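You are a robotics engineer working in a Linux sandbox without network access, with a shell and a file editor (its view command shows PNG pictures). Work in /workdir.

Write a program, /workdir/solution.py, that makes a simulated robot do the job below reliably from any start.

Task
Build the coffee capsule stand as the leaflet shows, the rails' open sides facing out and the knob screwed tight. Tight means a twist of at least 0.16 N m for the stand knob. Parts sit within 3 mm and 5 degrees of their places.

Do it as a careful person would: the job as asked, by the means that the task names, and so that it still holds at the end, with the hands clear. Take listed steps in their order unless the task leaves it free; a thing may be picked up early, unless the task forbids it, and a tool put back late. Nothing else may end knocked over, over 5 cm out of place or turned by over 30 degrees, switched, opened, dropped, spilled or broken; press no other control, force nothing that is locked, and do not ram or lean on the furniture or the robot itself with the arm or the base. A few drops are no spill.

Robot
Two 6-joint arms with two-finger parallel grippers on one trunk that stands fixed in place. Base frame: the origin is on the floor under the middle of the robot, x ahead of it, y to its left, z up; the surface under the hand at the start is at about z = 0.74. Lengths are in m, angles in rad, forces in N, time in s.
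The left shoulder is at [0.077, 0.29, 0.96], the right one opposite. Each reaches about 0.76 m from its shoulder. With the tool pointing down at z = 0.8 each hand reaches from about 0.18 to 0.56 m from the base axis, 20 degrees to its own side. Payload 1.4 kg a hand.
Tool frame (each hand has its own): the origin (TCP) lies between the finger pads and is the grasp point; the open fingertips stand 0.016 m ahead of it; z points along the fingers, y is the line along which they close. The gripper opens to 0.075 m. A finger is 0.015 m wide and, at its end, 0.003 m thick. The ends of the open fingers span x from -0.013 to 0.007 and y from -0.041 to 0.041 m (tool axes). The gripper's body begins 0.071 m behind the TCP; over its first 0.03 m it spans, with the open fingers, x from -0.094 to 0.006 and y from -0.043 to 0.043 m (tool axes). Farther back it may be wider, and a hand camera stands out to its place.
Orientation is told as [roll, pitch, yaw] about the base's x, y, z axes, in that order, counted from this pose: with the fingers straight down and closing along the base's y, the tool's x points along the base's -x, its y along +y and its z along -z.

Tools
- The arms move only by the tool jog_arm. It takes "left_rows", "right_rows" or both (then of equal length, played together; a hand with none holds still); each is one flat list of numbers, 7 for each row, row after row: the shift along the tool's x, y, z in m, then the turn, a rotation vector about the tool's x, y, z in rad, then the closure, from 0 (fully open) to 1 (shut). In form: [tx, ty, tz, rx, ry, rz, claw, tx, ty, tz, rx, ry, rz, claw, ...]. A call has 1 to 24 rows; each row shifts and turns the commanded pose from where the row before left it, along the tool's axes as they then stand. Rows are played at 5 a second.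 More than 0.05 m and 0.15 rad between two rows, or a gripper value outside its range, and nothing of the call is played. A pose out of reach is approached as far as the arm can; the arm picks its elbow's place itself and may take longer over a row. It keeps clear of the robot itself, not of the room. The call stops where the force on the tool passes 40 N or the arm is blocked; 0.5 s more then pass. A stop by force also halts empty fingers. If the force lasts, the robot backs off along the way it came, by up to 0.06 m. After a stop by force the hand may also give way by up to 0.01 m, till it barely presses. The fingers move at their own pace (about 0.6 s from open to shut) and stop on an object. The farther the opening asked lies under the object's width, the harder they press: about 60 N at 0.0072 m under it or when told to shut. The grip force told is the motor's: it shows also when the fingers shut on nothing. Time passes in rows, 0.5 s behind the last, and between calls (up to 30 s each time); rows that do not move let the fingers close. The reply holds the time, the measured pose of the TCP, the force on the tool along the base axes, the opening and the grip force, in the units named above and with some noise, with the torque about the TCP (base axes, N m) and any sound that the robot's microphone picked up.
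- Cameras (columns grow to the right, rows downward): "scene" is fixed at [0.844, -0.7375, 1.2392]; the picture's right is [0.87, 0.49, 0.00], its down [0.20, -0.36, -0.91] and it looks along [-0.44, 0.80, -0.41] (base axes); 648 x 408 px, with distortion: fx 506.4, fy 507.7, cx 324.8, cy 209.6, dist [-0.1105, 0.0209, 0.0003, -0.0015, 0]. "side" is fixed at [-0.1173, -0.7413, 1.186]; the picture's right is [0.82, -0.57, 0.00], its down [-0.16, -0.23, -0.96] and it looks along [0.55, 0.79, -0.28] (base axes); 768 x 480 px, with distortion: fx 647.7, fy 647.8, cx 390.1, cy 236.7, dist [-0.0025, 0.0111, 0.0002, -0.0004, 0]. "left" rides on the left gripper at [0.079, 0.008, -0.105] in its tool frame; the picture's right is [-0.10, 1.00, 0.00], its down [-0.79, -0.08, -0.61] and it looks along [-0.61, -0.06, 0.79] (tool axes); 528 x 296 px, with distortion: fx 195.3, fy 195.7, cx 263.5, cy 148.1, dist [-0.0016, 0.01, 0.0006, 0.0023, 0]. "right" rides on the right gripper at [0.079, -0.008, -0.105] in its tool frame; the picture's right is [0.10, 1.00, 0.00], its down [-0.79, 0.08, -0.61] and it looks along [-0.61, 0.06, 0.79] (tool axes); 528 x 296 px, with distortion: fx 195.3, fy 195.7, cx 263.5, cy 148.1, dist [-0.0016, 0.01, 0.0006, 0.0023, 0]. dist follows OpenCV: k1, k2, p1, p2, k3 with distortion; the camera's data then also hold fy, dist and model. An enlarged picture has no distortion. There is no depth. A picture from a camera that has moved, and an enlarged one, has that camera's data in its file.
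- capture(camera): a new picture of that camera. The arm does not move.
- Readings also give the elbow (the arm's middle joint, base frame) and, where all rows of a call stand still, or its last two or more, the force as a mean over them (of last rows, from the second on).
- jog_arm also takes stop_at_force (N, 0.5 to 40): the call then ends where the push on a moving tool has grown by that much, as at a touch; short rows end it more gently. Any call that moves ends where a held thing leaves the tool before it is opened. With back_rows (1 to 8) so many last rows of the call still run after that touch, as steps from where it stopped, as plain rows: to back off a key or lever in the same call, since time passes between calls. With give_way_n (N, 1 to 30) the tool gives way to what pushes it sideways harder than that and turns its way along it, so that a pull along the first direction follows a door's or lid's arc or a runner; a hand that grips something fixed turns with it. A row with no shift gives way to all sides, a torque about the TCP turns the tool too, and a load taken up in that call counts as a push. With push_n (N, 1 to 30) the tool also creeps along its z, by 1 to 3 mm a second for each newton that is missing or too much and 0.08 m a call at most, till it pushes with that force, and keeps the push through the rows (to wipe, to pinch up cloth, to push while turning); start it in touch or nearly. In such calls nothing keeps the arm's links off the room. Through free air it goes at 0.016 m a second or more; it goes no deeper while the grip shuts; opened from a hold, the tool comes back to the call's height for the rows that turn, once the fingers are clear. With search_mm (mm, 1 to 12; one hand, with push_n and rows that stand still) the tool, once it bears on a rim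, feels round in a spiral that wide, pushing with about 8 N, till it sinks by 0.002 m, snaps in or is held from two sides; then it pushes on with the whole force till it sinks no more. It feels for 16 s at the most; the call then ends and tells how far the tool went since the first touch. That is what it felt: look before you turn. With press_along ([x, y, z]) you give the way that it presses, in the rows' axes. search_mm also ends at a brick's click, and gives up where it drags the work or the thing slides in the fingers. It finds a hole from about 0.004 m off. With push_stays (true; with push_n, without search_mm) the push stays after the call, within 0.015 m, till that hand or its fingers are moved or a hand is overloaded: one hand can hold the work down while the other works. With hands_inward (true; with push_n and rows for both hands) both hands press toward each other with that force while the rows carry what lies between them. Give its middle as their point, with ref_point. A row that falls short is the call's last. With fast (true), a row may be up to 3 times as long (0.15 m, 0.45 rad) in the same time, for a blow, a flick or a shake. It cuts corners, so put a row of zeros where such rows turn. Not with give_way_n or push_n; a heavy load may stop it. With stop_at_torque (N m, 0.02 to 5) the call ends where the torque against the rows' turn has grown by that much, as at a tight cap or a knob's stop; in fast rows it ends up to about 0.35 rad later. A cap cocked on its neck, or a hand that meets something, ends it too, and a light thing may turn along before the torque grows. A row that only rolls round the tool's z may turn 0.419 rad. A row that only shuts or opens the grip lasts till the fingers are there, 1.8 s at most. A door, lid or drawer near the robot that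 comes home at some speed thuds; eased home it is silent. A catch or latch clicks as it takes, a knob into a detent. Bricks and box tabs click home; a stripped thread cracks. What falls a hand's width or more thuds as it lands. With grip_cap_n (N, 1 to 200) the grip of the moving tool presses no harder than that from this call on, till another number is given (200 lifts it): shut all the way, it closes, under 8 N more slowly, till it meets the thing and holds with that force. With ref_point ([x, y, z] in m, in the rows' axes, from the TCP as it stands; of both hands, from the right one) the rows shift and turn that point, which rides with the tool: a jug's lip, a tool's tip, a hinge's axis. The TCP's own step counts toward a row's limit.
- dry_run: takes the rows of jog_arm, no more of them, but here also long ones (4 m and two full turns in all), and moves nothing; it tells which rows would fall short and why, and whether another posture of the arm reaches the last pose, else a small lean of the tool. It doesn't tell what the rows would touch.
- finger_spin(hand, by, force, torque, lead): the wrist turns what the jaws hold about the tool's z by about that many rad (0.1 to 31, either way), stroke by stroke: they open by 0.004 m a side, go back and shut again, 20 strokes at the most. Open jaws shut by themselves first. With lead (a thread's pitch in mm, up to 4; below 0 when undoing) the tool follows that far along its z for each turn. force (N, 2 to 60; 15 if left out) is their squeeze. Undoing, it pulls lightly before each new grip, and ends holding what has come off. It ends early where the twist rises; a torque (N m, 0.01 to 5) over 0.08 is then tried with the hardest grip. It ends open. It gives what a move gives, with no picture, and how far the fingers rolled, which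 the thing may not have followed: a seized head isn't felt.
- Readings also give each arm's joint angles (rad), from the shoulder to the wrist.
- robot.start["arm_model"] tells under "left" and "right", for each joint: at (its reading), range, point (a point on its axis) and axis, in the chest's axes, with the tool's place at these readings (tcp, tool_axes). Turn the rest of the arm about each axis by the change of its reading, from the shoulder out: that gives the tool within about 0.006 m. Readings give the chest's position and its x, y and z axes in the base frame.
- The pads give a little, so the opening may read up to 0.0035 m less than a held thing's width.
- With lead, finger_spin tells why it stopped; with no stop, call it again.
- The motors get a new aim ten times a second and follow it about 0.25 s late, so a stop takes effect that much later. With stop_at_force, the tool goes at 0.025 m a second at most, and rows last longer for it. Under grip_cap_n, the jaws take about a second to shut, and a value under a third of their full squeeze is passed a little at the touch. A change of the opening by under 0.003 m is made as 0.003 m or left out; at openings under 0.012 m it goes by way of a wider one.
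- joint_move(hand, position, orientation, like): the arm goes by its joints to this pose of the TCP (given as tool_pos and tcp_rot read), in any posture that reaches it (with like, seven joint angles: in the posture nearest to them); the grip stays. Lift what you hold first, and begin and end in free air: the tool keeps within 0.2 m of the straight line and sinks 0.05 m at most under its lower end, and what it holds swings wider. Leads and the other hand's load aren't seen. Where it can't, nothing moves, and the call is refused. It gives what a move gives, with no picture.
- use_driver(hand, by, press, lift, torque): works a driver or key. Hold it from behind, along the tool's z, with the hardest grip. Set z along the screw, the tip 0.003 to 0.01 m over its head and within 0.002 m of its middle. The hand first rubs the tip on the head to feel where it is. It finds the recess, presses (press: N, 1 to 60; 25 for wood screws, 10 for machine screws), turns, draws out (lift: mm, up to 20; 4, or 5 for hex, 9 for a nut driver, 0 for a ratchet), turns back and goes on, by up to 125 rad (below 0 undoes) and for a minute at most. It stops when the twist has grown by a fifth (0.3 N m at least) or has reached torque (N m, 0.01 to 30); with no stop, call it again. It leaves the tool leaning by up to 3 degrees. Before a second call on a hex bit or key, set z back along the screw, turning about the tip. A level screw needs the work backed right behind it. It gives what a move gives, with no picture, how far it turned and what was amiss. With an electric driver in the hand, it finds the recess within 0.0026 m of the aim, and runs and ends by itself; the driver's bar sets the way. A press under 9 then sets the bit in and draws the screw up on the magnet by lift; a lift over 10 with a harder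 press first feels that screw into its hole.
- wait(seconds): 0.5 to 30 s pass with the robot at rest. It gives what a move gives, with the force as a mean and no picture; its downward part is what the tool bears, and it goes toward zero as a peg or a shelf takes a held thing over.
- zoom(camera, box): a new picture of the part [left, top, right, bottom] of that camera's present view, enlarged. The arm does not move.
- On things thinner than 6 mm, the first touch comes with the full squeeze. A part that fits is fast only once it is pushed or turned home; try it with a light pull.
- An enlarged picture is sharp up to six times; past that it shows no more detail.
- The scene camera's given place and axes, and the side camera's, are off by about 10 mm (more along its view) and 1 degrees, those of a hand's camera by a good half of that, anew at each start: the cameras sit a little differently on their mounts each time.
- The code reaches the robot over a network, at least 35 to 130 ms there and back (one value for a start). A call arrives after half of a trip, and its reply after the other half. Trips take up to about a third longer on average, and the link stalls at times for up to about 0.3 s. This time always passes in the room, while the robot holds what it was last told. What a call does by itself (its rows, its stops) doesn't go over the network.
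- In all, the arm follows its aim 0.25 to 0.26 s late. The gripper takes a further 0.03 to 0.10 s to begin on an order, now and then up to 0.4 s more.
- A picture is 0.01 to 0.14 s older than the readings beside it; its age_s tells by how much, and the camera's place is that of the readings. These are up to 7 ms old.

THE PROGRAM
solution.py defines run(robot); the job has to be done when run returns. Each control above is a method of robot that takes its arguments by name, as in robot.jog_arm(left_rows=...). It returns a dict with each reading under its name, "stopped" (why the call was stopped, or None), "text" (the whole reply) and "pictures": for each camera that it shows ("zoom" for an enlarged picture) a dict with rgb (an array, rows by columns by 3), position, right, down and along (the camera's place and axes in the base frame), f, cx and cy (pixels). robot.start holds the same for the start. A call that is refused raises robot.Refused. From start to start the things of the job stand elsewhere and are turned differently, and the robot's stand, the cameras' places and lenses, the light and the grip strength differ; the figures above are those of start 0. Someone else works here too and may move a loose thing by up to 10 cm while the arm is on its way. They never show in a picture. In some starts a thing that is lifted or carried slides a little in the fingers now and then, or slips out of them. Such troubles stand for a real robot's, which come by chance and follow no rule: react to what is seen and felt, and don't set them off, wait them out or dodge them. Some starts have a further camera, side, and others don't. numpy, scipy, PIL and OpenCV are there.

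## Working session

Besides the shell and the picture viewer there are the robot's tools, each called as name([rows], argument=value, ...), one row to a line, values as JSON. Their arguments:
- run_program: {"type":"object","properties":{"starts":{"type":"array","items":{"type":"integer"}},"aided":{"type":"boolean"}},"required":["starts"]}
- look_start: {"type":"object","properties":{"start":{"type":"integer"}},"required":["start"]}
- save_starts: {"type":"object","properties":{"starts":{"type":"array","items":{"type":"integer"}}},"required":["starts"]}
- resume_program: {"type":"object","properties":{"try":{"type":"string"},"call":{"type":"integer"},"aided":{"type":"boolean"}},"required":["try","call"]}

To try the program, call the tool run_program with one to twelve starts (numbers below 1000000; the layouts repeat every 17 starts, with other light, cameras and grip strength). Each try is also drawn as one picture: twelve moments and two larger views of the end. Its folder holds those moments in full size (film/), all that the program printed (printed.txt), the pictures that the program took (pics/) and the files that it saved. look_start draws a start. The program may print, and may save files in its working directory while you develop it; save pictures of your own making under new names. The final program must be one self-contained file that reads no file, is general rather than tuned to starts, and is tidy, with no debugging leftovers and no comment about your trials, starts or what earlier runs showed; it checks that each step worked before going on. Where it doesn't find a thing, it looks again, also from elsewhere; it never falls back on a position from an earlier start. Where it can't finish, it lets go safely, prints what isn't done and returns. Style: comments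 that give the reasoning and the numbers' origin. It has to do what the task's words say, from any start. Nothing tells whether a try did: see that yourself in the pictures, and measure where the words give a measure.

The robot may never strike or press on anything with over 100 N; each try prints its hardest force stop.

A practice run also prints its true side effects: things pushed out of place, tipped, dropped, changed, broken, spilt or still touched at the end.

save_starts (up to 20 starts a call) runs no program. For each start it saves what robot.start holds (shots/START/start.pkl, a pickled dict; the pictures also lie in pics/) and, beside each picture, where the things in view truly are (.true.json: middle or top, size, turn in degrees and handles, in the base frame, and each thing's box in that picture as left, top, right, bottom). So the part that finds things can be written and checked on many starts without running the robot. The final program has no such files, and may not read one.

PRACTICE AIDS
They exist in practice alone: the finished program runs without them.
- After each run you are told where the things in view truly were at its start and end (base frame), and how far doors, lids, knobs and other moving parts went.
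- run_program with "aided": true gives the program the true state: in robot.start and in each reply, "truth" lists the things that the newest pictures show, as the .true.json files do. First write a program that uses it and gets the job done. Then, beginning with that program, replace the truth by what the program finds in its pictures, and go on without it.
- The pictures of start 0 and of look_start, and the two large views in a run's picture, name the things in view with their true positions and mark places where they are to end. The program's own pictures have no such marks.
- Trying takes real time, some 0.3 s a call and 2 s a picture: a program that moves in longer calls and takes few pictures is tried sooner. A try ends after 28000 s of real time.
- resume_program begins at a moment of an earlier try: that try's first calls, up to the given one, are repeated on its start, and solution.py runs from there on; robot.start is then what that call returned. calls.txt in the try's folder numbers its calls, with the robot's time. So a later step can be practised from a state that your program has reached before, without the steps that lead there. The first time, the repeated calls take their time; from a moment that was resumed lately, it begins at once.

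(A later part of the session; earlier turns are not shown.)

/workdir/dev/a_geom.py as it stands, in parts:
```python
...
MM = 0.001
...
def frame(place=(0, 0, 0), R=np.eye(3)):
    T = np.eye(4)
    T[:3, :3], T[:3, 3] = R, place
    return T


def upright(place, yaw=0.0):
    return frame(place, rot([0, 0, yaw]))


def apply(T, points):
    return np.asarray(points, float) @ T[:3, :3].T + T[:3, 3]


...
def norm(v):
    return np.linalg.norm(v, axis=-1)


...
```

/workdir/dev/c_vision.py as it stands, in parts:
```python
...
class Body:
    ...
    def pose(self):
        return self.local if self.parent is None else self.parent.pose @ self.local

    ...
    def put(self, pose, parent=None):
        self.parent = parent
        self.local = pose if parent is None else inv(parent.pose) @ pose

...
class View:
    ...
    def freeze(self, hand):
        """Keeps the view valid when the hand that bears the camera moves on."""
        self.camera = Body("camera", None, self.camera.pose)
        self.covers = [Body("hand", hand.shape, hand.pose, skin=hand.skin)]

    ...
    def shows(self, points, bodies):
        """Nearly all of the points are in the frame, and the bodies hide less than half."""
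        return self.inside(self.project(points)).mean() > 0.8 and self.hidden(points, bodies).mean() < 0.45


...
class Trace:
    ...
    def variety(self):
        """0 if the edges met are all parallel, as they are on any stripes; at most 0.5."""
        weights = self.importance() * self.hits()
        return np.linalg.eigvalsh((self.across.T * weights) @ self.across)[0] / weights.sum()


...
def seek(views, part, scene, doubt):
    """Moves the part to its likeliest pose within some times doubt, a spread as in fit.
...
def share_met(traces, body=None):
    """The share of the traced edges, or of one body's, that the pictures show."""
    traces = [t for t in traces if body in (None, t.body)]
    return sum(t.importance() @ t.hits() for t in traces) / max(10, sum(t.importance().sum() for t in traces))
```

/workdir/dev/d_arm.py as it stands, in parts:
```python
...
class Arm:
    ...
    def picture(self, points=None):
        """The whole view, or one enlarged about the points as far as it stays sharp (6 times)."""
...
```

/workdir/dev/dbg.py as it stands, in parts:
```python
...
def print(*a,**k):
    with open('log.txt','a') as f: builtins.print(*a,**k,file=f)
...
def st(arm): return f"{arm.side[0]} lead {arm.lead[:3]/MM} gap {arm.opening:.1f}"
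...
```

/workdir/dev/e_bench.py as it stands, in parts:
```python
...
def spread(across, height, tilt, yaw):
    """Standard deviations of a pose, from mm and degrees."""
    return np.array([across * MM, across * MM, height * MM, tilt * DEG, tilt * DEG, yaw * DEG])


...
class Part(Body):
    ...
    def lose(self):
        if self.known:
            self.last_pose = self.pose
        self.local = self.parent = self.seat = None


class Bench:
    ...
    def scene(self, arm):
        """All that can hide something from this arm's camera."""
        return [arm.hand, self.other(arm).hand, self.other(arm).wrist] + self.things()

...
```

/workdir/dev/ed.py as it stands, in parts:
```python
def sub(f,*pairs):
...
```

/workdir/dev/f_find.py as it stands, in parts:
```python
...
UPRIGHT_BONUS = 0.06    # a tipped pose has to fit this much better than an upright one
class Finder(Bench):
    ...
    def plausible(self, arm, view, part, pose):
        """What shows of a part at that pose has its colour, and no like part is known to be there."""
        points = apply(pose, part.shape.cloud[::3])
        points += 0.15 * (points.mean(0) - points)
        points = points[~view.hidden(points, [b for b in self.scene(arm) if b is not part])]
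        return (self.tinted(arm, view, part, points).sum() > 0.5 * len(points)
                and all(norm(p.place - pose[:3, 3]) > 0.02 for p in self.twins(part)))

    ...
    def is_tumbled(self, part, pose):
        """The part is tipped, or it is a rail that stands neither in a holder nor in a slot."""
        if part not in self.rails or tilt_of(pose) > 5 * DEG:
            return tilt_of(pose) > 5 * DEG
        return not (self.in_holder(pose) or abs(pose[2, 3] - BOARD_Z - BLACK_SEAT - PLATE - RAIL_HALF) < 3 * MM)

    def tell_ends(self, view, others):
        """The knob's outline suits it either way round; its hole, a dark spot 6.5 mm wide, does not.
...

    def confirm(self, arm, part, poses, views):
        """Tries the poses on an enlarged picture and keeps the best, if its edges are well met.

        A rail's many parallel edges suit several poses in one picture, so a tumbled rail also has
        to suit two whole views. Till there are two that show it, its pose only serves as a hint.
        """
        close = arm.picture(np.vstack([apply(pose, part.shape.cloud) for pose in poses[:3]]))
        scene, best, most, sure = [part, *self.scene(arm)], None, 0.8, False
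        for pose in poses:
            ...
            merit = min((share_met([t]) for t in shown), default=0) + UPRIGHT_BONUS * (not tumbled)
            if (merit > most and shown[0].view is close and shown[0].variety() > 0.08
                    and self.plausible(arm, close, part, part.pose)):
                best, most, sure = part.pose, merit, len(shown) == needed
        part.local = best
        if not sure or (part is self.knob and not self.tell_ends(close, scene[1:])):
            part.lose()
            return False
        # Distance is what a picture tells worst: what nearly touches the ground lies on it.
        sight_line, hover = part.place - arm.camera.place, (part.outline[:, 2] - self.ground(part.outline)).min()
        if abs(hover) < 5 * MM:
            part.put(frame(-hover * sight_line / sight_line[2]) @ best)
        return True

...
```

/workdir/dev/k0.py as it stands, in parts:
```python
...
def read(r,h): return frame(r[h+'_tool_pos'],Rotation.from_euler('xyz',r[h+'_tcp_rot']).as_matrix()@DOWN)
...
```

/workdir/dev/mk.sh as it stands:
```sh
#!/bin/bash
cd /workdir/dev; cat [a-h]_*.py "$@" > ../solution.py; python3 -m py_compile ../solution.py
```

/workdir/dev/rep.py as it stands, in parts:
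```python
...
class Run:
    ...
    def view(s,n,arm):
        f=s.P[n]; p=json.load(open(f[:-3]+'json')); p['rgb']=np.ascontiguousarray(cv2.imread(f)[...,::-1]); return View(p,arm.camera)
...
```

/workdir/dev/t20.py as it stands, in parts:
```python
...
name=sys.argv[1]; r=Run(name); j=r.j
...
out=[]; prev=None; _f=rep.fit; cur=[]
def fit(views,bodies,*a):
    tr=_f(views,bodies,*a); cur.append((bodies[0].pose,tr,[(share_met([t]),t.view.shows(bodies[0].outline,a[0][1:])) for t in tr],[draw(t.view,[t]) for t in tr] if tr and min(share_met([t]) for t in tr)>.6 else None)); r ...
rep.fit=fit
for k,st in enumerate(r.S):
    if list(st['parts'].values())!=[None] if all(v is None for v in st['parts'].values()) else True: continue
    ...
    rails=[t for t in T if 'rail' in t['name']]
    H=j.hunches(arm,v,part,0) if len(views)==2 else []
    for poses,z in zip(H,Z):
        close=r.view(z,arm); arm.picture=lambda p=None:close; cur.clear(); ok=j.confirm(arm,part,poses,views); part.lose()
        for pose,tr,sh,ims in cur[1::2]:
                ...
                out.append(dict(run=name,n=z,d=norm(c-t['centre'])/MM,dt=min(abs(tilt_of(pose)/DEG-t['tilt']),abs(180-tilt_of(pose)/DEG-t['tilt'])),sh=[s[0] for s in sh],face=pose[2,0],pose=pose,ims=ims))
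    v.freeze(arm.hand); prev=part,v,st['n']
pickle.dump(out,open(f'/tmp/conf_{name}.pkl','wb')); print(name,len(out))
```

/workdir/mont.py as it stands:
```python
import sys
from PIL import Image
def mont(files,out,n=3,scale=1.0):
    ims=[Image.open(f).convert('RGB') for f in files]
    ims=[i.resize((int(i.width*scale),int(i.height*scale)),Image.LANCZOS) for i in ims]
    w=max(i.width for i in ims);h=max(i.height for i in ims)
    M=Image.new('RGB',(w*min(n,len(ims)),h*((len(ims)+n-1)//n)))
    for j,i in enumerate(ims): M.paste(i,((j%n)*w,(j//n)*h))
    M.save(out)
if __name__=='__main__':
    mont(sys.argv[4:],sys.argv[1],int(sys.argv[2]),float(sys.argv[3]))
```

View /workdir/v/a.png

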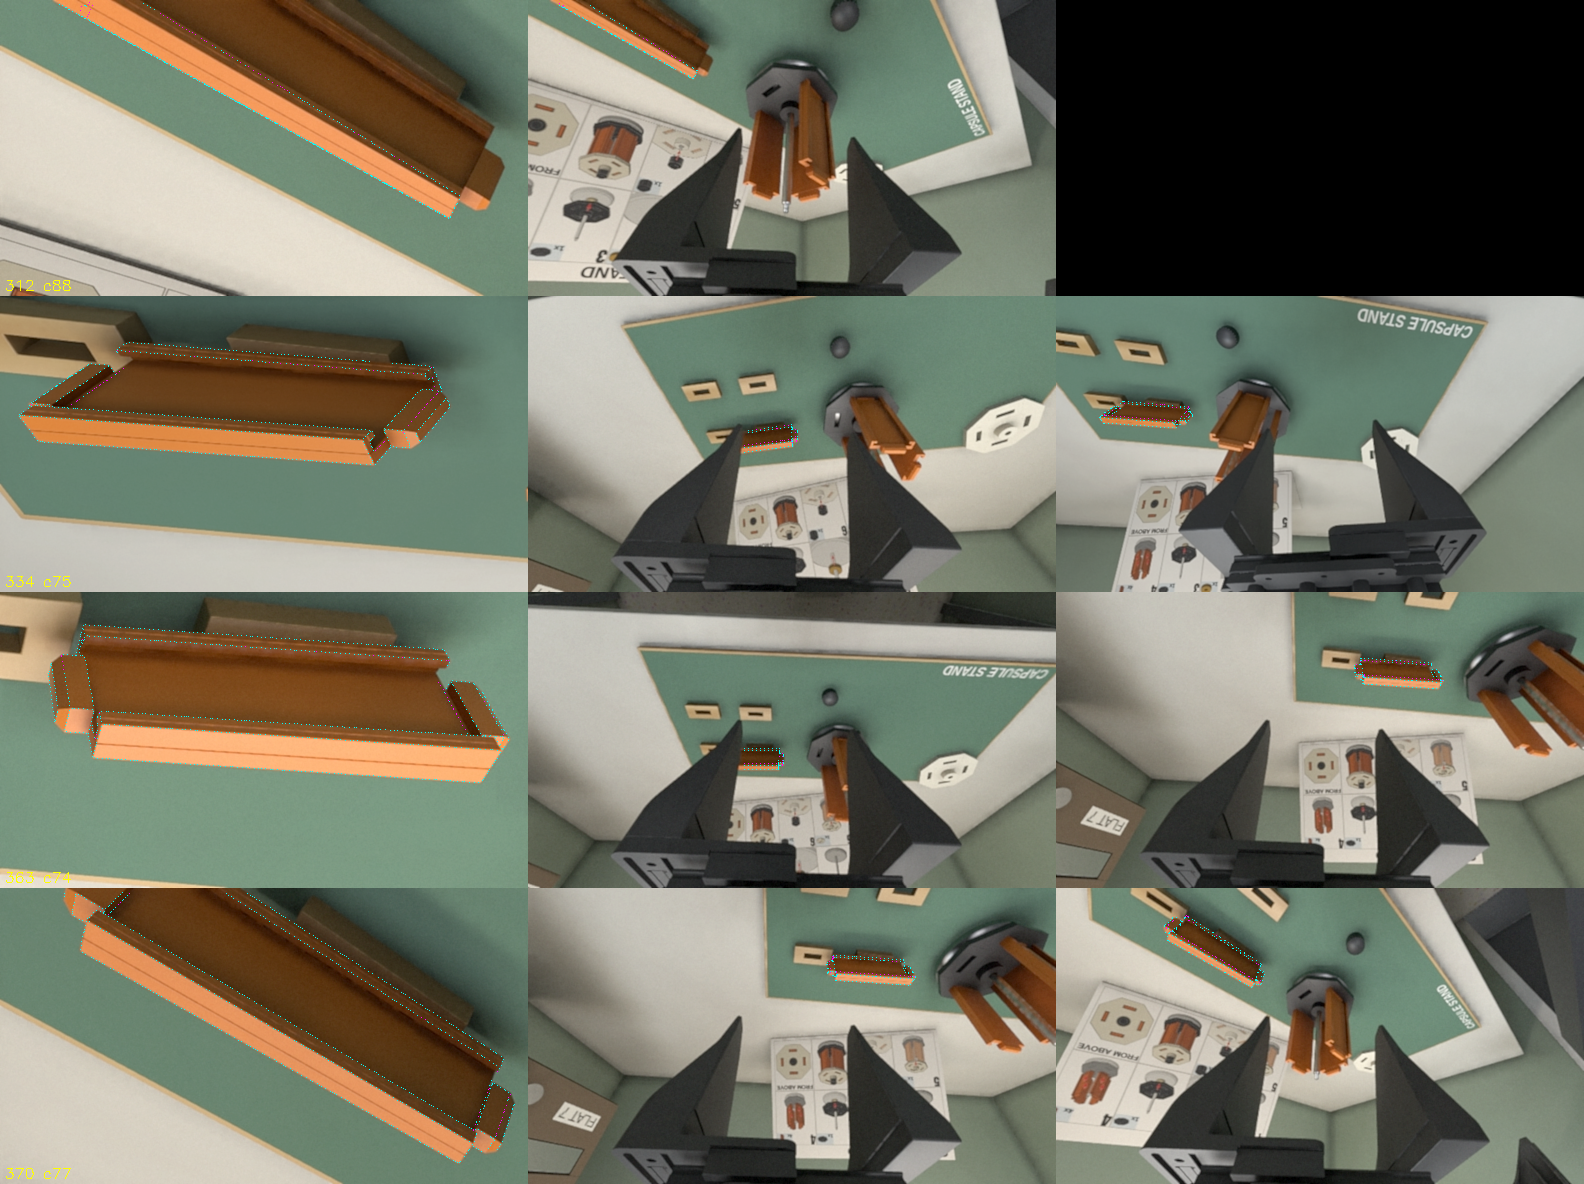

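```bash
cd /workdir/dev && pkill -f t20.py; sleep 1; pkill -f t20.py; sleep 1; pkill -f t20.py; cat ed.py; python3 - <<'E'
from ed import sub
s=open('f_find.py').read()
a=s.index('    def confirm(self'); b=s.index('        # Distance is what a picture tells worst')
new='''    def trial(self, arm, part, pose, close, views):
        """Fits the part from that pose on. Returns (merit, fitted pose, whether enough views show it).

        A rail's many parallel edges suit several poses in one picture, so a tumbled rail also has
        to suit two whole views. In those its fine edges run together, and fewer can be met.
        """
        part.put(pose)
        others, tumbled = [b for b in self.scene(arm) if b is not part], self.is_tumbled(part, pose)
        doubt, used, needed = spread(4, 5, 12, 12) if tumbled else spread(4, 2, 1.5, 8), [close], 1
        if tumbled and part in self.rails:
            doubt, used, needed = spread(3, 3, 5, 5), [close, *views], 3
            seek(views, part, [part, *others], 1.6 * doubt)
        for _ in range(2):
            seek(used, part, [part, *others], doubt)
            traces = fit(used, [part], [part, *others], {part: (pose, doubt)}, (5, 3, 2, 2))
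        shown = [t for t in traces if t.view.shows(part.outline, others)]
        if not (shown and shown[0].view is close and shown[0].variety() > 0.08
                and self.plausible(arm, close, part, part.pose)):
            return 0, pose, False
        share = min(share_met([t]) + 0.15 * (t.view is not close) for t in shown)
        return share + UPRIGHT_BONUS * (not tumbled), part.pose, len(shown) == needed

    def confirm(self, arm, part, poses, views):
        """Tries the poses on an enlarged picture and keeps the best, if its edges are well met.

        Till enough views show the part, its pose only serves as a hint where to look next.
        """
        close = arm.picture(np.vstack([apply(pose, part.shape.cloud) for pose in poses[:3]]))
        others, trials = self.scene(arm), [self.trial(arm, part, pose, close, views) for pose in poses]
        merit, best, sure = max(trials, key=lambda trial: trial[0])
        if merit > 0.6 and part in self.rails:      # its outline is much the same with either face up
            trials.append(self.trial(arm, part, best @ upright([-3.5 * MM, 0, 0], np.pi), close, views))
            merit, best, sure = max(trials, key=lambda trial: trial[0])
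        part.local = best if merit > 0.8 else None
        if not (part.known and sure) or (part is self.knob and not self.tell_ends(close, others)):
            part.lose()
            return False
'''
s=s[:a]+new+s[b:]
s=s.replace("part.put(frame(-hover * sight_line / sight_line[2]) @ best)","part.put(frame(-hover * sight_line / sight_line[2]) @ part.pose)")
open('f_find.py','w').write(s)
E
git -C /workdir status 2>/dev/null | head -3; grep -n "hover" f_find.py
```

```text
def sub(f,*pairs):
    s=open(f).read()
    for a,b in zip(pairs[::2],pairs[1::2]):
        if isinstance(a,tuple):
            i=s.index(a[0]); j=s.index(a[1],i) if a[1] else len(s); s=s[:i]+b+s[j:]
        else:
            assert a in s,(f,a); s=s.replace(a,b)
    open(f,'w').write(s)
208:        sight_line, hover = part.place - arm.camera.place, (part.outline[:, 2] - self.ground(part.outline)).min()
209:        if abs(hover) < 5 * MM:
210:            part.put(frame(-hover * sight_line / sight_line[2]) @ part.pose)
```

```bash
cd /workdir/dev && python3 - <<'E'
from ed import sub
sub('f_find.py',"        others, trials = self.scene(arm), [self.trial(arm, part, pose, close, views) for pose in poses]\n","        others = self.scene(arm)\n        trials = [self.trial(arm, part, pose, close, views) for pose in poses]\n")
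s=open('t20.py').read()
a=s.index("def fit(views"); b=s.index("for k,st in enumerate")
s=s[:a]+s[b:]
a=s.index("        close=r.view(z"); b=s.index("    v.freeze")
s=s[:a]+'''        close=r.view(z,arm); arm.picture=lambda p=None:close; ok=j.confirm(arm,part,poses,views)
        if ok:
            c=apply(part.pose,[-1.75*MM,0,0])+off; t=min(rails,key=lambda t:norm(c-t['centre'])); print(name[9:],z,'d %.1f face %.1f'%(norm(c-t['centre'])/MM,part.pose[2,0]),t['centre'],flush=True)
        part.lose()
        if ok: break
    else: print(name[9:],st['n'],'none',len(H),flush=True)
    v.freeze(arm.hand); prev=part,v,st['n']
'''
open('t22.py','w').write(s)
E
(nohup sh -c 'for s in 10 12 13 8 2 4; do OMP_NUM_THREADS=1 nice python3 t22.py 032_start$s; done' > /tmp/t22.log 2>&1 &) ; ./mk.sh dbg.py; cd ..; ./lg3 032_start13; ./rng 032_start10 441 450 | cut -c1-160; ./rng 032_start12 405 416 | cut -c1-160 | tail
```

```text
[28] foot [511 99 752.1] tilt 0 yaw -0 ;[36] black disc [380 317 752.2] tilt 0 yaw 16 (11s);[38] cream disc [572 270 752.3] tilt 0 yaw 53 (11s);[40] knob [373 64 752.1] tilt 0 yaw 2 ;[42] bearing [337 140 752.2] tilt 0 yaw -0 ;[57] DROP travel 2 bearing [-91 16 126.3] ;[68] bearing [379 129 752.3] tilt 1 yaw -0 (3s);[128] DROP lift black disc [-131 221 23.1] ;[138] black disc [374 319 752.1] tilt 0 yaw 16 (9s);[226] inspect rail [469 102 843.5] tilt 3 yaw -4 ;[244] DROP travel 3 rail [6 -117 129.4] ;[260] rail [562 -9 762.5] tilt 93 yaw -90 (50s);[277] DROP travel 3 rail [-50 -173 103.2] ;[313] rail [516 -90 768.3] tilt 79 yaw 6 (122s);[329] DROP travel 6 rail [2 -116 137.6] ;[334] !the black disc is not where it should be sight<sight_stand<inspect<recover<build;[433] rail lost (254s);[433] NOT FOUND rail;[441] !notwhere sight<grasp<make_reachable<mount;[446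] !the black disc is not where it should be sight<sight_stand<inspect<recover<build;[552] rail lost (429s);[552] NOT FOUND rail;[564] landing [-150 -150 4.1] tilt 90 in hand 125 ;[596] rail [365 -45 756.3] tilt 89 yaw 20 (124s);[610] landing [-150 120 67.7] tilt 0 in hand 75 ;[640] swivel lean 39 pad [-8 -0 42.4] (2s);[749] !the rail does not go in insert<mount;[786] !the black disc is not where it should be sight<sight_stand<inspect<recover<build;[803] rail [533 -170 819.6] tilt 0 yaw 1 (78s);[893] !the rail does not go in insert<mount;[896] landing [-150 120 67.7] tilt 0 in hand 51 ;[911] swivel lean 38 pad [-3 -0 26.7] ;[941] !the black disc is not where it should be sight<sight_stand<inspect<recover<build;[970] rail [533 -171 819.6] tilt 0 yaw 1 (167s);[1056] !the rail does not go in insert<mount;[1093] !the black disc is not where it should be sight<sight_stand<inspect<recover<build;[1110] rail [533 -171 819.6] tilt 0 yaw 1 (78s);[1186] !the rail does not go in insert<mount;[1219] !the black disc is not where it should be sight<sight_stand<inspect<recover<build;[1247] rail [533 -171 819.6] tilt 0 yaw 0 (165s);[1338] !the rail does not go in insert<mount;[1341] landing [-150 120 67.7] tilt 0 in hand 51 ;[1356] swivel lean 40 pad [-5 -0 19.3] ;[1384] !the black disc is not where it should be sight<sight_stand<inspect<recover<build;[1412] rail [533 -171 819.6] tilt 0 yaw 1 (179s);Stopped, as the rail is nowhere to be seen Not done: rail, cream disc, knob;
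 [441] try rail [480.4 -109.7 767.8] tilt 96.1 yaw -11 0.66 3
 [441] try rail [481. -108. 764.3] tilt 95.2 yaw 164 0.72 3
 [441] try rail [479.3 -109.7 770.2] tilt 96.3 yaw 157 0.90 3
 [441] try rail [480.9 -108.1 764.4] tilt 95.4 yaw 165 0.71 3
[441] search rail [479.9 -108.8 768.4] tilt 96.3 yaw 157 (311s)
[441] plan rail NONE 
[441] plan rail NONE 
 [444] look r 0.8/0.1 board:99
 [447] look r 0.6/0.1 rail:62(8.0/3.8)
 [447] look r 0.0/0.0 rail:63(0.5/0.7)
 [447] look r 0.0/0.0 rail:63(0.2/0.6)
[447] TROUBLE the rail is not where it should be sight<grasp<make_reachable<mount<advance<adv<build
 [410] try rail [369.2 116.5 756.6] tilt 89.8 yaw 177 0.85 3
 [410] try rail [369.2 116.5 756.5] tilt 90.2 yaw 179 0.86 3
 [410] try rail [369.2 116.5 756.5] tilt 90.2 yaw 180 0.86 3
[410] search rail [369.4 116.4 756.2] tilt 90.2 yaw 180 (110s)
[410] plan rail NONE 
[410] plan rail NONE 
 [415] look r 2.0/0.2 rail:30(9.3/44.4)
 [415] look r 0.0/0.0 rail:36(5.5/3.1)
 [415] look r 0.0/0.0 rail:37(0.5/0.3)
[415] TROUBLE the rail is not where it should be sight<grasp<make_reachable<mount<advance<adv<build
```

run_program(starts=[211])

```text
start 211: the program ran to its end; ended at 798 s after 663 calls; force stops 0; side effects: none; picture: runs/034_start211/film.png
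truly, at the start (base frame, m): thrust bearing middle [0.407, 0.13, 0.756], turned 89.0 degrees; black stand disc middle [0.309, 0.325, 0.764], turned -145.0 degrees; capsule rail middle [0.478, -0.17, 0.821], turned -90.0 degrees; capsule rail middle [0.478, -0.27, 0.821], turned -90.0 degrees; capsule rail middle [0.378, -0.17, 0.821], turned -90.0 degrees; capsule rail middle [0.378, -0.27, 0.821], turned -90.0 degrees; cream stand disc middle [0.536, 0.292, 0.764], turned -160.0 degrees; stand knob middle [0.34, -0.033, 0.763], turned 112.0 degrees; green work board middle [0.43, 0.0, 0.752], turned -90.0 degrees; capsule stand foot middle [0.46, 0.0, 0.845], turned -90.0 degrees
truly, at the end (base frame, m): thrust bearing middle [0.46, 0.0, 0.772], turned 77.0 degrees; black stand disc middle [0.46, 0.0, 0.789], turned -98.0 degrees; capsule rail middle [0.466, 0.041, 0.845], turned 171.0 degrees; capsule rail middle [0.454, -0.041, 0.845], turned -9.0 degrees; capsule rail middle [0.501, -0.006, 0.845], turned 81.0 degrees; capsule rail middle [0.419, 0.006, 0.845], turned -100.0 degrees; cream stand disc middle [0.46, 0.0, 0.915], turned 172.0 degrees; stand knob middle [0.46, 0.0, 0.94], turned 111.0 degrees; letter box door of flat 8 middle [0.292, -0.596, 1.007], turned to 0.0 degrees (shut 0.0, open 88.0); letter flap of flat 8 middle [0.292, -0.596, 1.04], turned to -0.0 degrees (shut 0.0, open 80.0); letter box door of flat 6 middle [0.292, -0.596, 1.132], turned to 0.0 degrees (shut 0.0, open 88.0); letter box lock of flat 7 middle [0.462, -0.61, 0.99], turned to 0.0 degrees (shut 0.0, open 90.0); letter box lock of flat 5 middle [0.462, -0.61, 1.115], turned to 0.0 degrees (shut 0.0, open 90.0); letter box door of flat 7 middle [0.562, -0.596, 1.007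], turned to 0.0 degrees (shut 0.0, open 88.0); letter flap of flat 7 middle [0.562, -0.596, 1.04], turned to -0.0 degrees (shut 0.0, open 80.0); letter box door of flat 5 middle [0.562, -0.596, 1.132], turned to 0.0 degrees (shut 0.0, open 88.0)
truly, parts that move: letter box door of flat 6 turns from 0 (shut) to 88 (open) degrees: 0 at the start, 0 to 0 on the way, 0 at the end; letter box lock of flat 7 turns from 0 (shut) to 90 (open) degrees: 0 at the start, 0 to 0 on the way, 0 at the end; letter box lock of flat 5 turns from 0 (shut) to 90 (open) degrees: 0 at the start, 0 to 0 on the way, 0 at the end; letter box door of flat 7 turns from 0 (shut) to 88 (open) degrees: 0 at the start, 0 to 0 on the way, 0 at the end; letter flap of flat 7 turns from 0 (shut) to 80 (open) degrees: -0 at the start, -0 to -0 on the way, -0 at the end; letter box door of flat 8 turns from 0 (shut) to 88 (open) degrees: 0 at the start, 0 to 0 on the way, 0 at the end; letter flap of flat 8 turns from 0 (shut) to 80 (open) degrees: -0 at the start, -0 to -0 on the way, -0 at the end; letter box lock of flat 8 turns from 0 (shut) to 90 (open) degrees: 0 at the start, 0 to 0 on the way, 0 at the end
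```

```bash
cd /workdir; cat /tmp/t22.log | tr '\n' ';' | cut -c1-2500; echo; ps aux | grep t22 | head -3; ls runs/032_start12/d | awk '$0>="0396" && $0<"0420"' | tr '\n' ' '; python3 mont.py v/a.png 1 1 runs/032_start12/d/0410c86.png runs/032_start12/d/0415.png runs/032_start10/d/0441c90.png runs/032_start10/d/0447.png
```

```text
10 262 none 0;10 266 none 4;10 275 d 1.0 face 1.0 [0.334, -0.126, 0.77];10 302 none 0;10 305 none 4;10 312 none 3;10 320 d 1.2 face -1.0 [0.406, -0.151, 0.772];10 326 none 4;10 336 d 0.8 face -1.0 [0.406, -0.151, 0.772];10 361 none 0;10 368 none 4;10 376 none 4;10 383 none 4;10 390 none 0;10 394 none 4;10 402 none 0;10 405 none 4;10 412 none 4;10 420 none 3;10 428 none 0;10 432 none 4;10 441 d 2.4 face -0.9 [0.485, -0.103, 0.772];10 455 none 0;10 459 none 4;10 468 d 0.6 face 1.0 [0.337, -0.128, 0.772];10 473 none 0;10 476 none 4;10 485 d 0.6 face 1.0 [0.337, -0.128, 0.772];10 492 none 4;10 500 none 1;10 503 none 4;10 511 d 0.7 face 1.0 [0.337, -0.128, 0.772];10 515 none 4;10 523 d 0.6 face 1.0 [0.337, -0.128, 0.772];10 552 none 0;10 561 d 1.1 face -1.0 [0.413, 0.172, 0.758];10 589 none 0;10 597 d 1.4 face -1.0 [0.261, -0.222, 0.758];10 613 none 0;10 616 none 4;10 624 d 0.4 face 1.0 [0.336, -0.128, 0.77];10 630 d 1.1 face 1.0 [0.336, -0.128, 0.77];10 636 none 0;10 640 none 4;10 649 d 1.1 face 1.0 [0.336, -0.128, 0.77];10 654 none 4;10 663 d 0.4 face 1.0 [0.336, -0.128, 0.77];10 670 none 4;10 679 d 0.2 face 1.0 [0.336, -0.128, 0.77];10 684 none 3;10 692 d 0.7 face 1.0 [0.336, -0.128, 0.77];10 954 none 0;10 960 none 4;10 970 d 0.3 face 1.0 [0.261, 0.203, 0.758];10 977 d 0.3 face 1.0 [0.261, 0.203, 0.758];10 985 d 0.2 face 1.0 [0.261, 0.203, 0.758];10 993 d 0.5 face 1.0 [0.261, 0.203, 0.758];10 999 none 1;10 1004 none 0;10 1008 none 4;10 1016 d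 0.5 face 1.0 [0.261, 0.203, 0.758];10 1023 d 1.3 face 1.0 [0.261, 0.203, 0.758];10 1030 d 1.4 face 1.0 [0.261, 0.203, 0.758];10 1037 d 0.5 face 1.0 [0.261, 0.203, 0.758];10 1045 d 0.7 face 1.0 [0.261, 0.203, 0.758];10 1052 none 1;12 261 none 0;12 269 d 0.3 face -1.0 [0.5, -0.112, 0.764];12 296 none 0;12 303 none 4;12 312 d 0.8 face -1.0 [0.435, -0.163, 0.77];12 318 d 0.8 face -1.0 [0.435, -0.163, 0.77];12 340 none 0;12 347 none 4;12 355 d 0.6 face -1.0 [0.55, -0.271, 0.763];12 384 none 0;12 392 none 4;12 402 d 2.7 face -1.0 [0.371, 0.119, 0.758];12 410 d 1.2 face -1.0 [0.371, 0.119, 0.758];12 423 none 0;12 428 none 4;12 436 d 0.7 face -1.0 [0.416, -0.176, 0.77];12 462 none 0;12 469 none 4;12 479 d 0.8 face -1.0 [0.311, -0.147, 0.758];12 686 none 0;12 694 d 0.3 face 0.0 [0.478, -0.181, 0.79];12 815 none 0;12 825 d 0.4 face 1.0 [0.442, -0.179, 0.764];12 831 d 0.5 face 1.0 [0.442, -0.179, 0.764];12 837 none 0;12 845 d 0.9 face 1.0 [0.442, -0.179, 0.764];12 872 none 0;12 880 none 0;12 884 d 0.8 face 1.0 [0.308, 0.062, 0.758

agent     6039  0.0  0.1   5260  4256 ?        S    01:28   0:00 sh -c for s in 10 12 13 8 2 4; do OMP_NUM_THREADS=1 nice python3 t22.py 032_start$s; done
agent     6116  0.0  0.0   4320  2676 ?        S    01:56   0:00 grep t22
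0400.png 0402c70.png 0402c71.png 0402c74.png 0402c75.png 0408.png 0410c75.png 0410c76.png 0410c84.png 0410c85.png 0410c86.png 0415.png 
```

View /workdir/v/a.png

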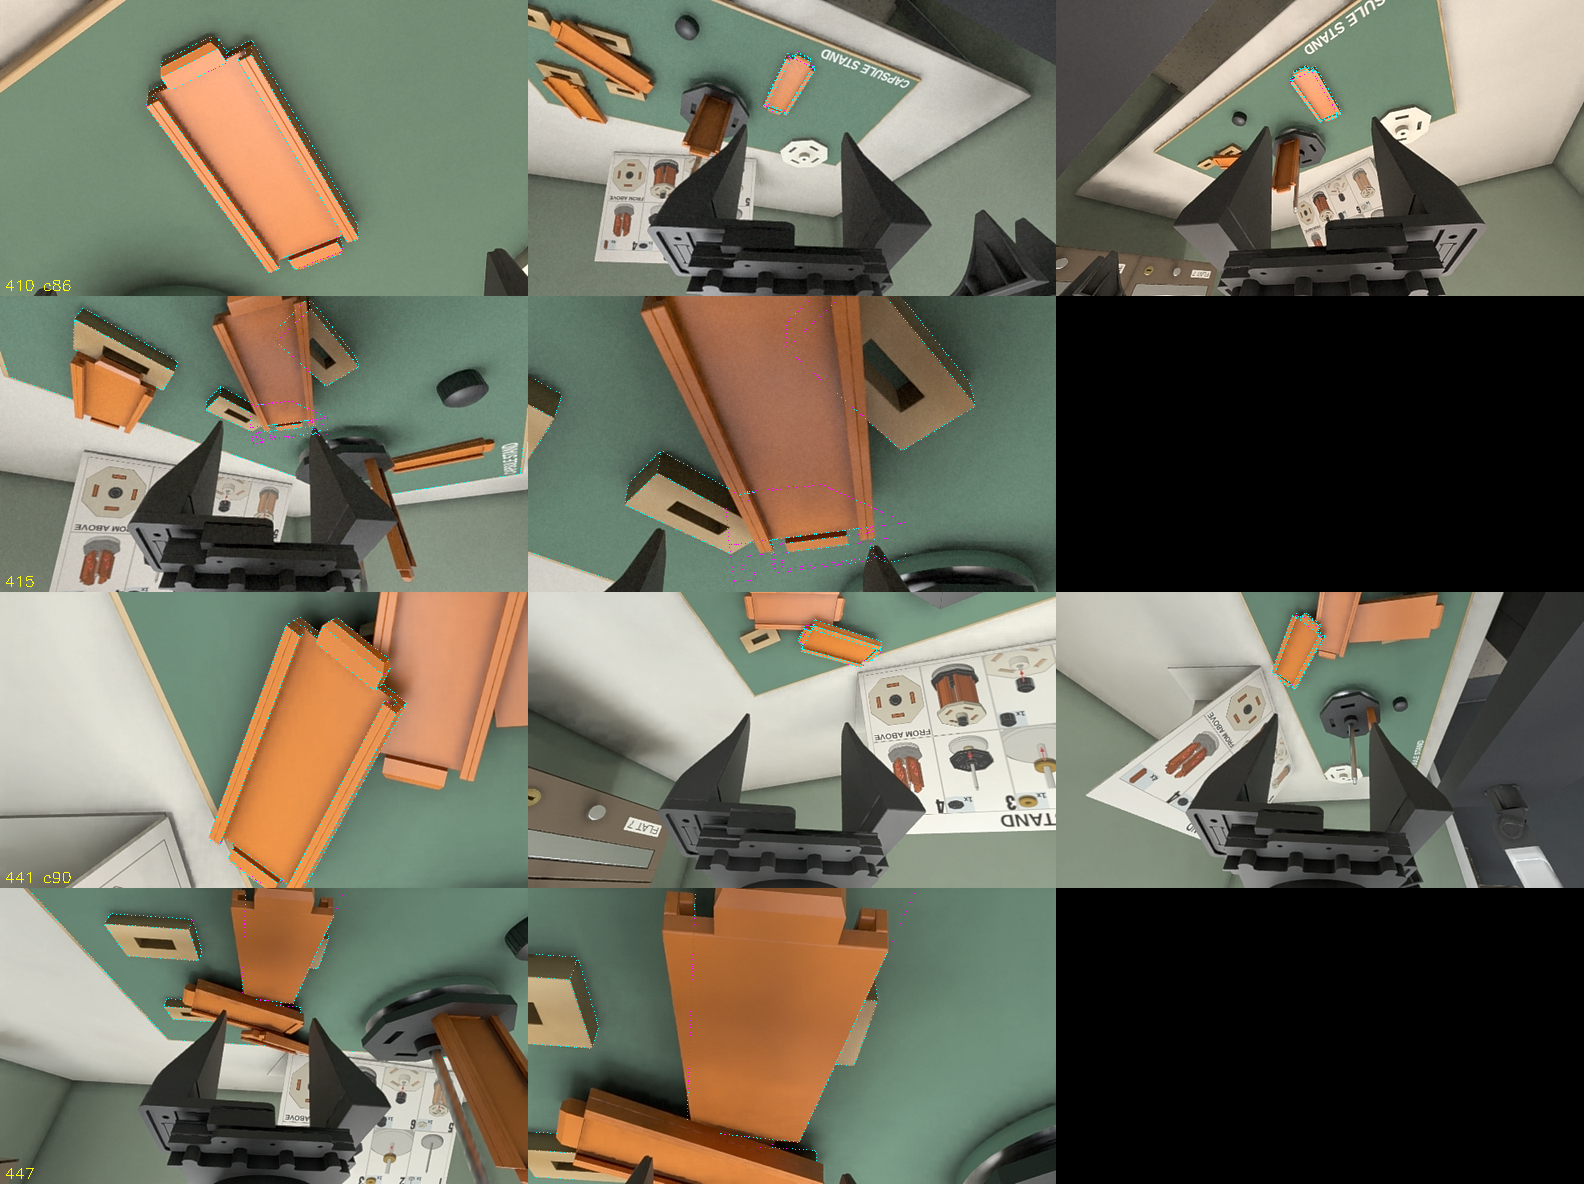

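```bash
cd /workdir && ./rng 032_start13 640 790 | cut -c1-130 | grep -v " try " | head -60; ls runs/032_start13/d | awk '$0>="0680" && $0<"0790"' | tr '\n' ' '
```

```text
 [640] look r 0.7/0.2 *rail:85(2.4/3.3)
[640] in hand lean 39 pad [-8.5 -0.1 42.4] met 0.85
 [640] look r 0.0/0.0 *rail:86(0.0/0.1)
[640] in hand lean 39 pad [-8.6 -0. 42.4] met 0.86
 [640] look r 0.0/0.0 *rail:87(0.0/0.1)
[640] in hand lean 39 pad [-8.6 -0. 42.4] met 0.87
[640] swivel lean 39 pad [-8.5 -0.1 42.4] (2s)
 [643] look r 2.7/0.4 board:97 foot:14(0.2/0.0) black:50(0.0/0.0) *rail:91(0.4/0.5)
 [652] look r 1.2/0.2 board:97 foot:2(0.1/0.0) black:61(0.0/0.9) *rail:90(0.3/0.4)
[659] lower 12.0 r lead [-3.6 -3.3 -8.9] gap 51.7 
[664] lower 2.2 r lead [0.1 -0.4 -6.7] gap 51.7 
 [666] look r 2.2/0.3 board:97 foot:17(0.2/0.0) black:62(0.0/1.5) *rail:94(4.1/5.3)
[669] put_aside . (4s)
[669] plan rail right lean 45 z 22 from 0 to slot 81 
 [672] look r 0.5/0.2 board:99
 [676] look r 1.5/0.3 board:98 rail:92(3.3/2.5)
 [679] look r 1.2/0.2 board:96 rail:95(0.3/2.1)
[683] grasp r lead [0.1 -0.5 0.1] gap 51.7 off [0.2 -0.3 -1.2 -0. -0. -0.2] 
 [686] look r 1.3/0.2 board:95 *rail:92(4.7/2.3)
 [689] look r 1.0/0.4 black:82(0.0/1.8) rail:91 *rail:92(0.0/0.3)
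 [693] look r 0.2/0.1 foot:83(0.2/0.0) black:86(0.0/0.3) rail:93 *rail:92(0.1/0.4)
[700] lower 17.7 r lead [-3.2 -2.6 -15.5] gap 51.7 
[702] lower 17.8 r lead [-5.9 -7.1 -15.9] gap 51.7 
[704] lower 17.9 r lead [-5.9 -7.8 -15.9] gap 51.7 
 [707] look r 0.4/0.1 black:92(0.0/2.1) rail:94 *rail:91(0.3/0.7)
 [713] look r 1.1/0.3 black:90(0.0/0.4) rail:97 *rail:91(0.2/0.5)
[720] lower 18.0 r lead [1.1 -4.7 -15.3] gap 51.7 
[722] lower 18.1 r lead [-3.9 -7. -15.7] gap 51.7 
[724] lower 18.1 r lead [-4.7 -6.7 -15.8] gap 51.7 
 [727] look r 0.8/0.2 black:86(0.0/1.4) rail:92 *rail:93(0.2/0.9)
 [734] look r 0.3/0.0 black:90(0.0/0.2) rail:91 *rail:94(0.1/0.2) foot:30(0.4/0.0)
[744] lower 17.5 r lead [-1.1 -4.7 -20. ] gap 51.7 
[746] lower 17.9 r lead [-6.9 -8.9 -20.8] gap 51.7 
[748] lower 17.7 r lead [-6.8 -7.8 -20.3] gap 51.7 
[749] TROUBLE the rail does not go in insert<mount<advance<adv<build
 [752] look r 0.4/0.1 *rail:92(1.3/1.3)
 [755] look r 2.1/0.2 board:98 foot:10(0.7/0.0) black:69(0.0/1.6) *rail:97(6.1/1.4)
 [759] look r 0.6/0.1 board:95 foot:8(0.0/0.0) black:64(0.0/1.6) *rail:96(0.1/0.1)
 [764] look r 0.5/0.1 board:97 foot:36(0.3/0.0) black:87(0.0/0.8) *rail:95(0.3/0.5)
[776] lower 2.6 r lead [-1.2 -0.4 -8.1] gap 51.7 
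 [778] look r 1.6/0.1 board:94 black:84(0.0/0.1) *rail:93(3.2/4.8)
[781] put_aside . 
 [786] look r 0.4/0.1 board:99 foot:74(1.2/0.0) black:72(0.1/1.3) rail:85
 [786] look r 0.0/0.0 board:99 foot:75(0.0/0.0) black:72(0.0/0.0) rail:86
 [786] look r 0.0/0.0 board:99 foot:74(0.0/0.0) black:71(0.0/0.0) rail:85
[786] TROUBLE the black disc is not where it should be sight<sight_stand<inspect<recover<build
[787] find_turn black disc [511.9 99.5 777.8] tilt 2.8 yaw -12 
 [789] look r 0.3/0.1 board:99 foot:75(1.0/0.0) black:73(0.1/1.0) rail:87
 [789] look r 0.1/0.0 board:99 foot:74(0.1/0.0) black:73(0.0/0.0) rail:87
 [789] look r 0.0/0.0 board:99 foot:74(0.0/0.0) black:73(0.0/0.0) rail:88
0686.png 0689.png 0693.png 0707.png 0713.png 0727.png 0734.png 0752.png 0755.png 0759.png 0764.png 0778.png 0786.png 0789.png 
```

```bash
cd /workdir && python3 mont.py v/a.png 1 1 runs/032_start13/d/0713.png runs/032_start13/d/0786.png runs/032_start13/d/0441.png
```

```text
(no output)
```

View /workdir/v/a.png

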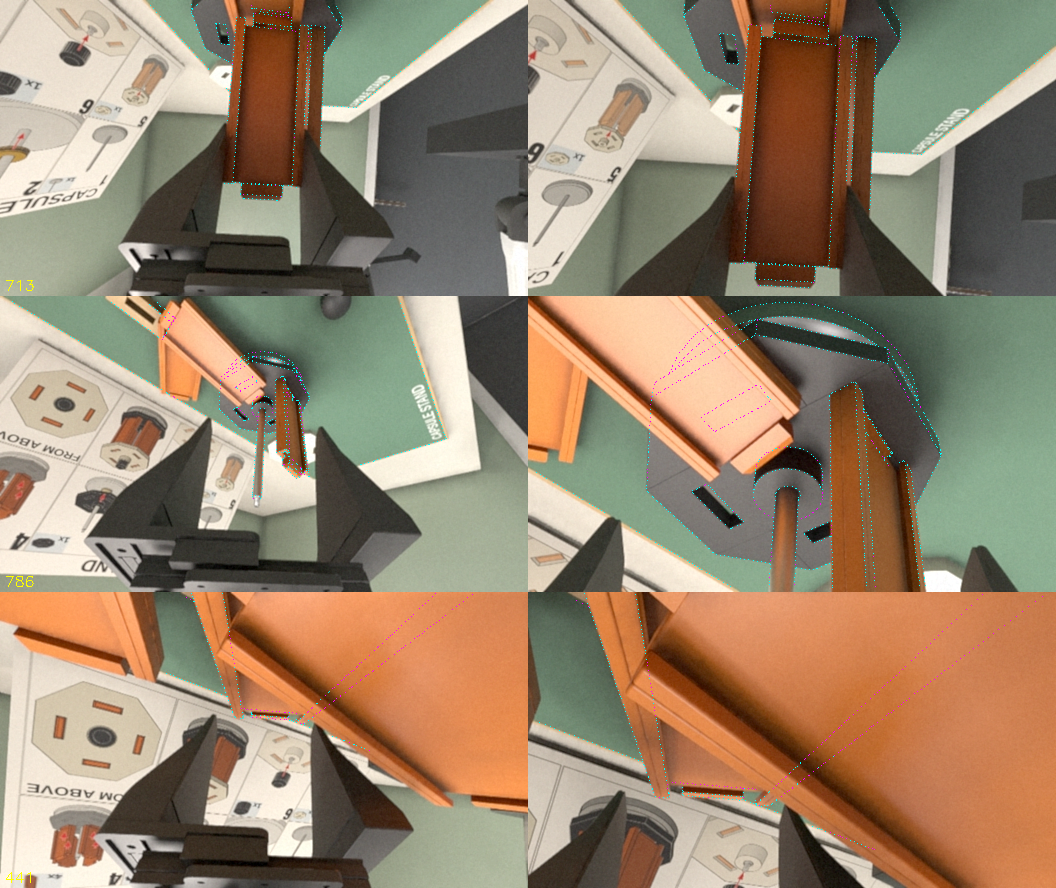

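```bash
cd /workdir/dev && pkill -f "for s in"; pkill -f t22.py; cat /tmp/t22.log | grep -v none | tail -22 | tr '\n' ';'; sed 's/j.hunches(arm,v,part,0)/j.hunches(arm,v,part,float(sys.argv[2]))/; s/    if list(st\[.parts.\]/    if not int(sys.argv[3])<=st["n"]<=int(sys.argv[4]): continue\n&/' t22.py > t23.py; for l in 0.025 0.011; do (OMP_NUM_THREADS=1 timeout 500 python3 t23.py 032_start13 $l 335 400 > /tmp/l$l.log 2>&1 &) ; done; sleep 300; tail -20 /tmp/l0.0*.log
```

```text
10 993 d 0.5 face 1.0 [0.261, 0.203, 0.758];10 1016 d 0.5 face 1.0 [0.261, 0.203, 0.758];10 1023 d 1.3 face 1.0 [0.261, 0.203, 0.758];10 1030 d 1.4 face 1.0 [0.261, 0.203, 0.758];10 1037 d 0.5 face 1.0 [0.261, 0.203, 0.758];10 1045 d 0.7 face 1.0 [0.261, 0.203, 0.758];12 269 d 0.3 face -1.0 [0.5, -0.112, 0.764];12 312 d 0.8 face -1.0 [0.435, -0.163, 0.77];12 318 d 0.8 face -1.0 [0.435, -0.163, 0.77];12 355 d 0.6 face -1.0 [0.55, -0.271, 0.763];12 402 d 2.7 face -1.0 [0.371, 0.119, 0.758];12 410 d 1.2 face -1.0 [0.371, 0.119, 0.758];12 436 d 0.7 face -1.0 [0.416, -0.176, 0.77];12 479 d 0.8 face -1.0 [0.311, -0.147, 0.758];12 694 d 0.3 face 0.0 [0.478, -0.181, 0.79];12 825 d 0.4 face 1.0 [0.442, -0.179, 0.764];12 831 d 0.5 face 1.0 [0.442, -0.179, 0.764];12 845 d 0.9 face 1.0 [0.442, -0.179, 0.764];12 884 d 0.8 face 1.0 [0.308, 0.062, 0.758];12 893 d 0.8 face 1.0 [0.308, 0.062, 0.758];12 900 d 1.1 face 1.0 [0.308, 0.062, 0.758];12 930 d 1.1 face 1.0 [0.308, 0.062, 0.758];tail: option used in invalid context -- 2
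```

```bash
sleep 100; for f in /tmp/l0.0*.log; do echo $f; cat $f | tr '\n' ';'; echo; done; ps aux | grep t23 | wc -l
```

```text
/tmp/l0.011.log
13 340 none 0;13 347 none 4;13 354 none 4;13 362 none 0;13 366 none 4;13 374 none 1;13 379 none 4;13 387 none 0;13 390 none 4;13 397 none 4;
/tmp/l0.025.log
13 340 none 0;13 347 none 4;13 354 none 4;13 362 none 0;13 366 none 4;13 374 none 1;13 379 none 3;13 387 none 0;13 390 none 4;13 397 none 4;
1
```

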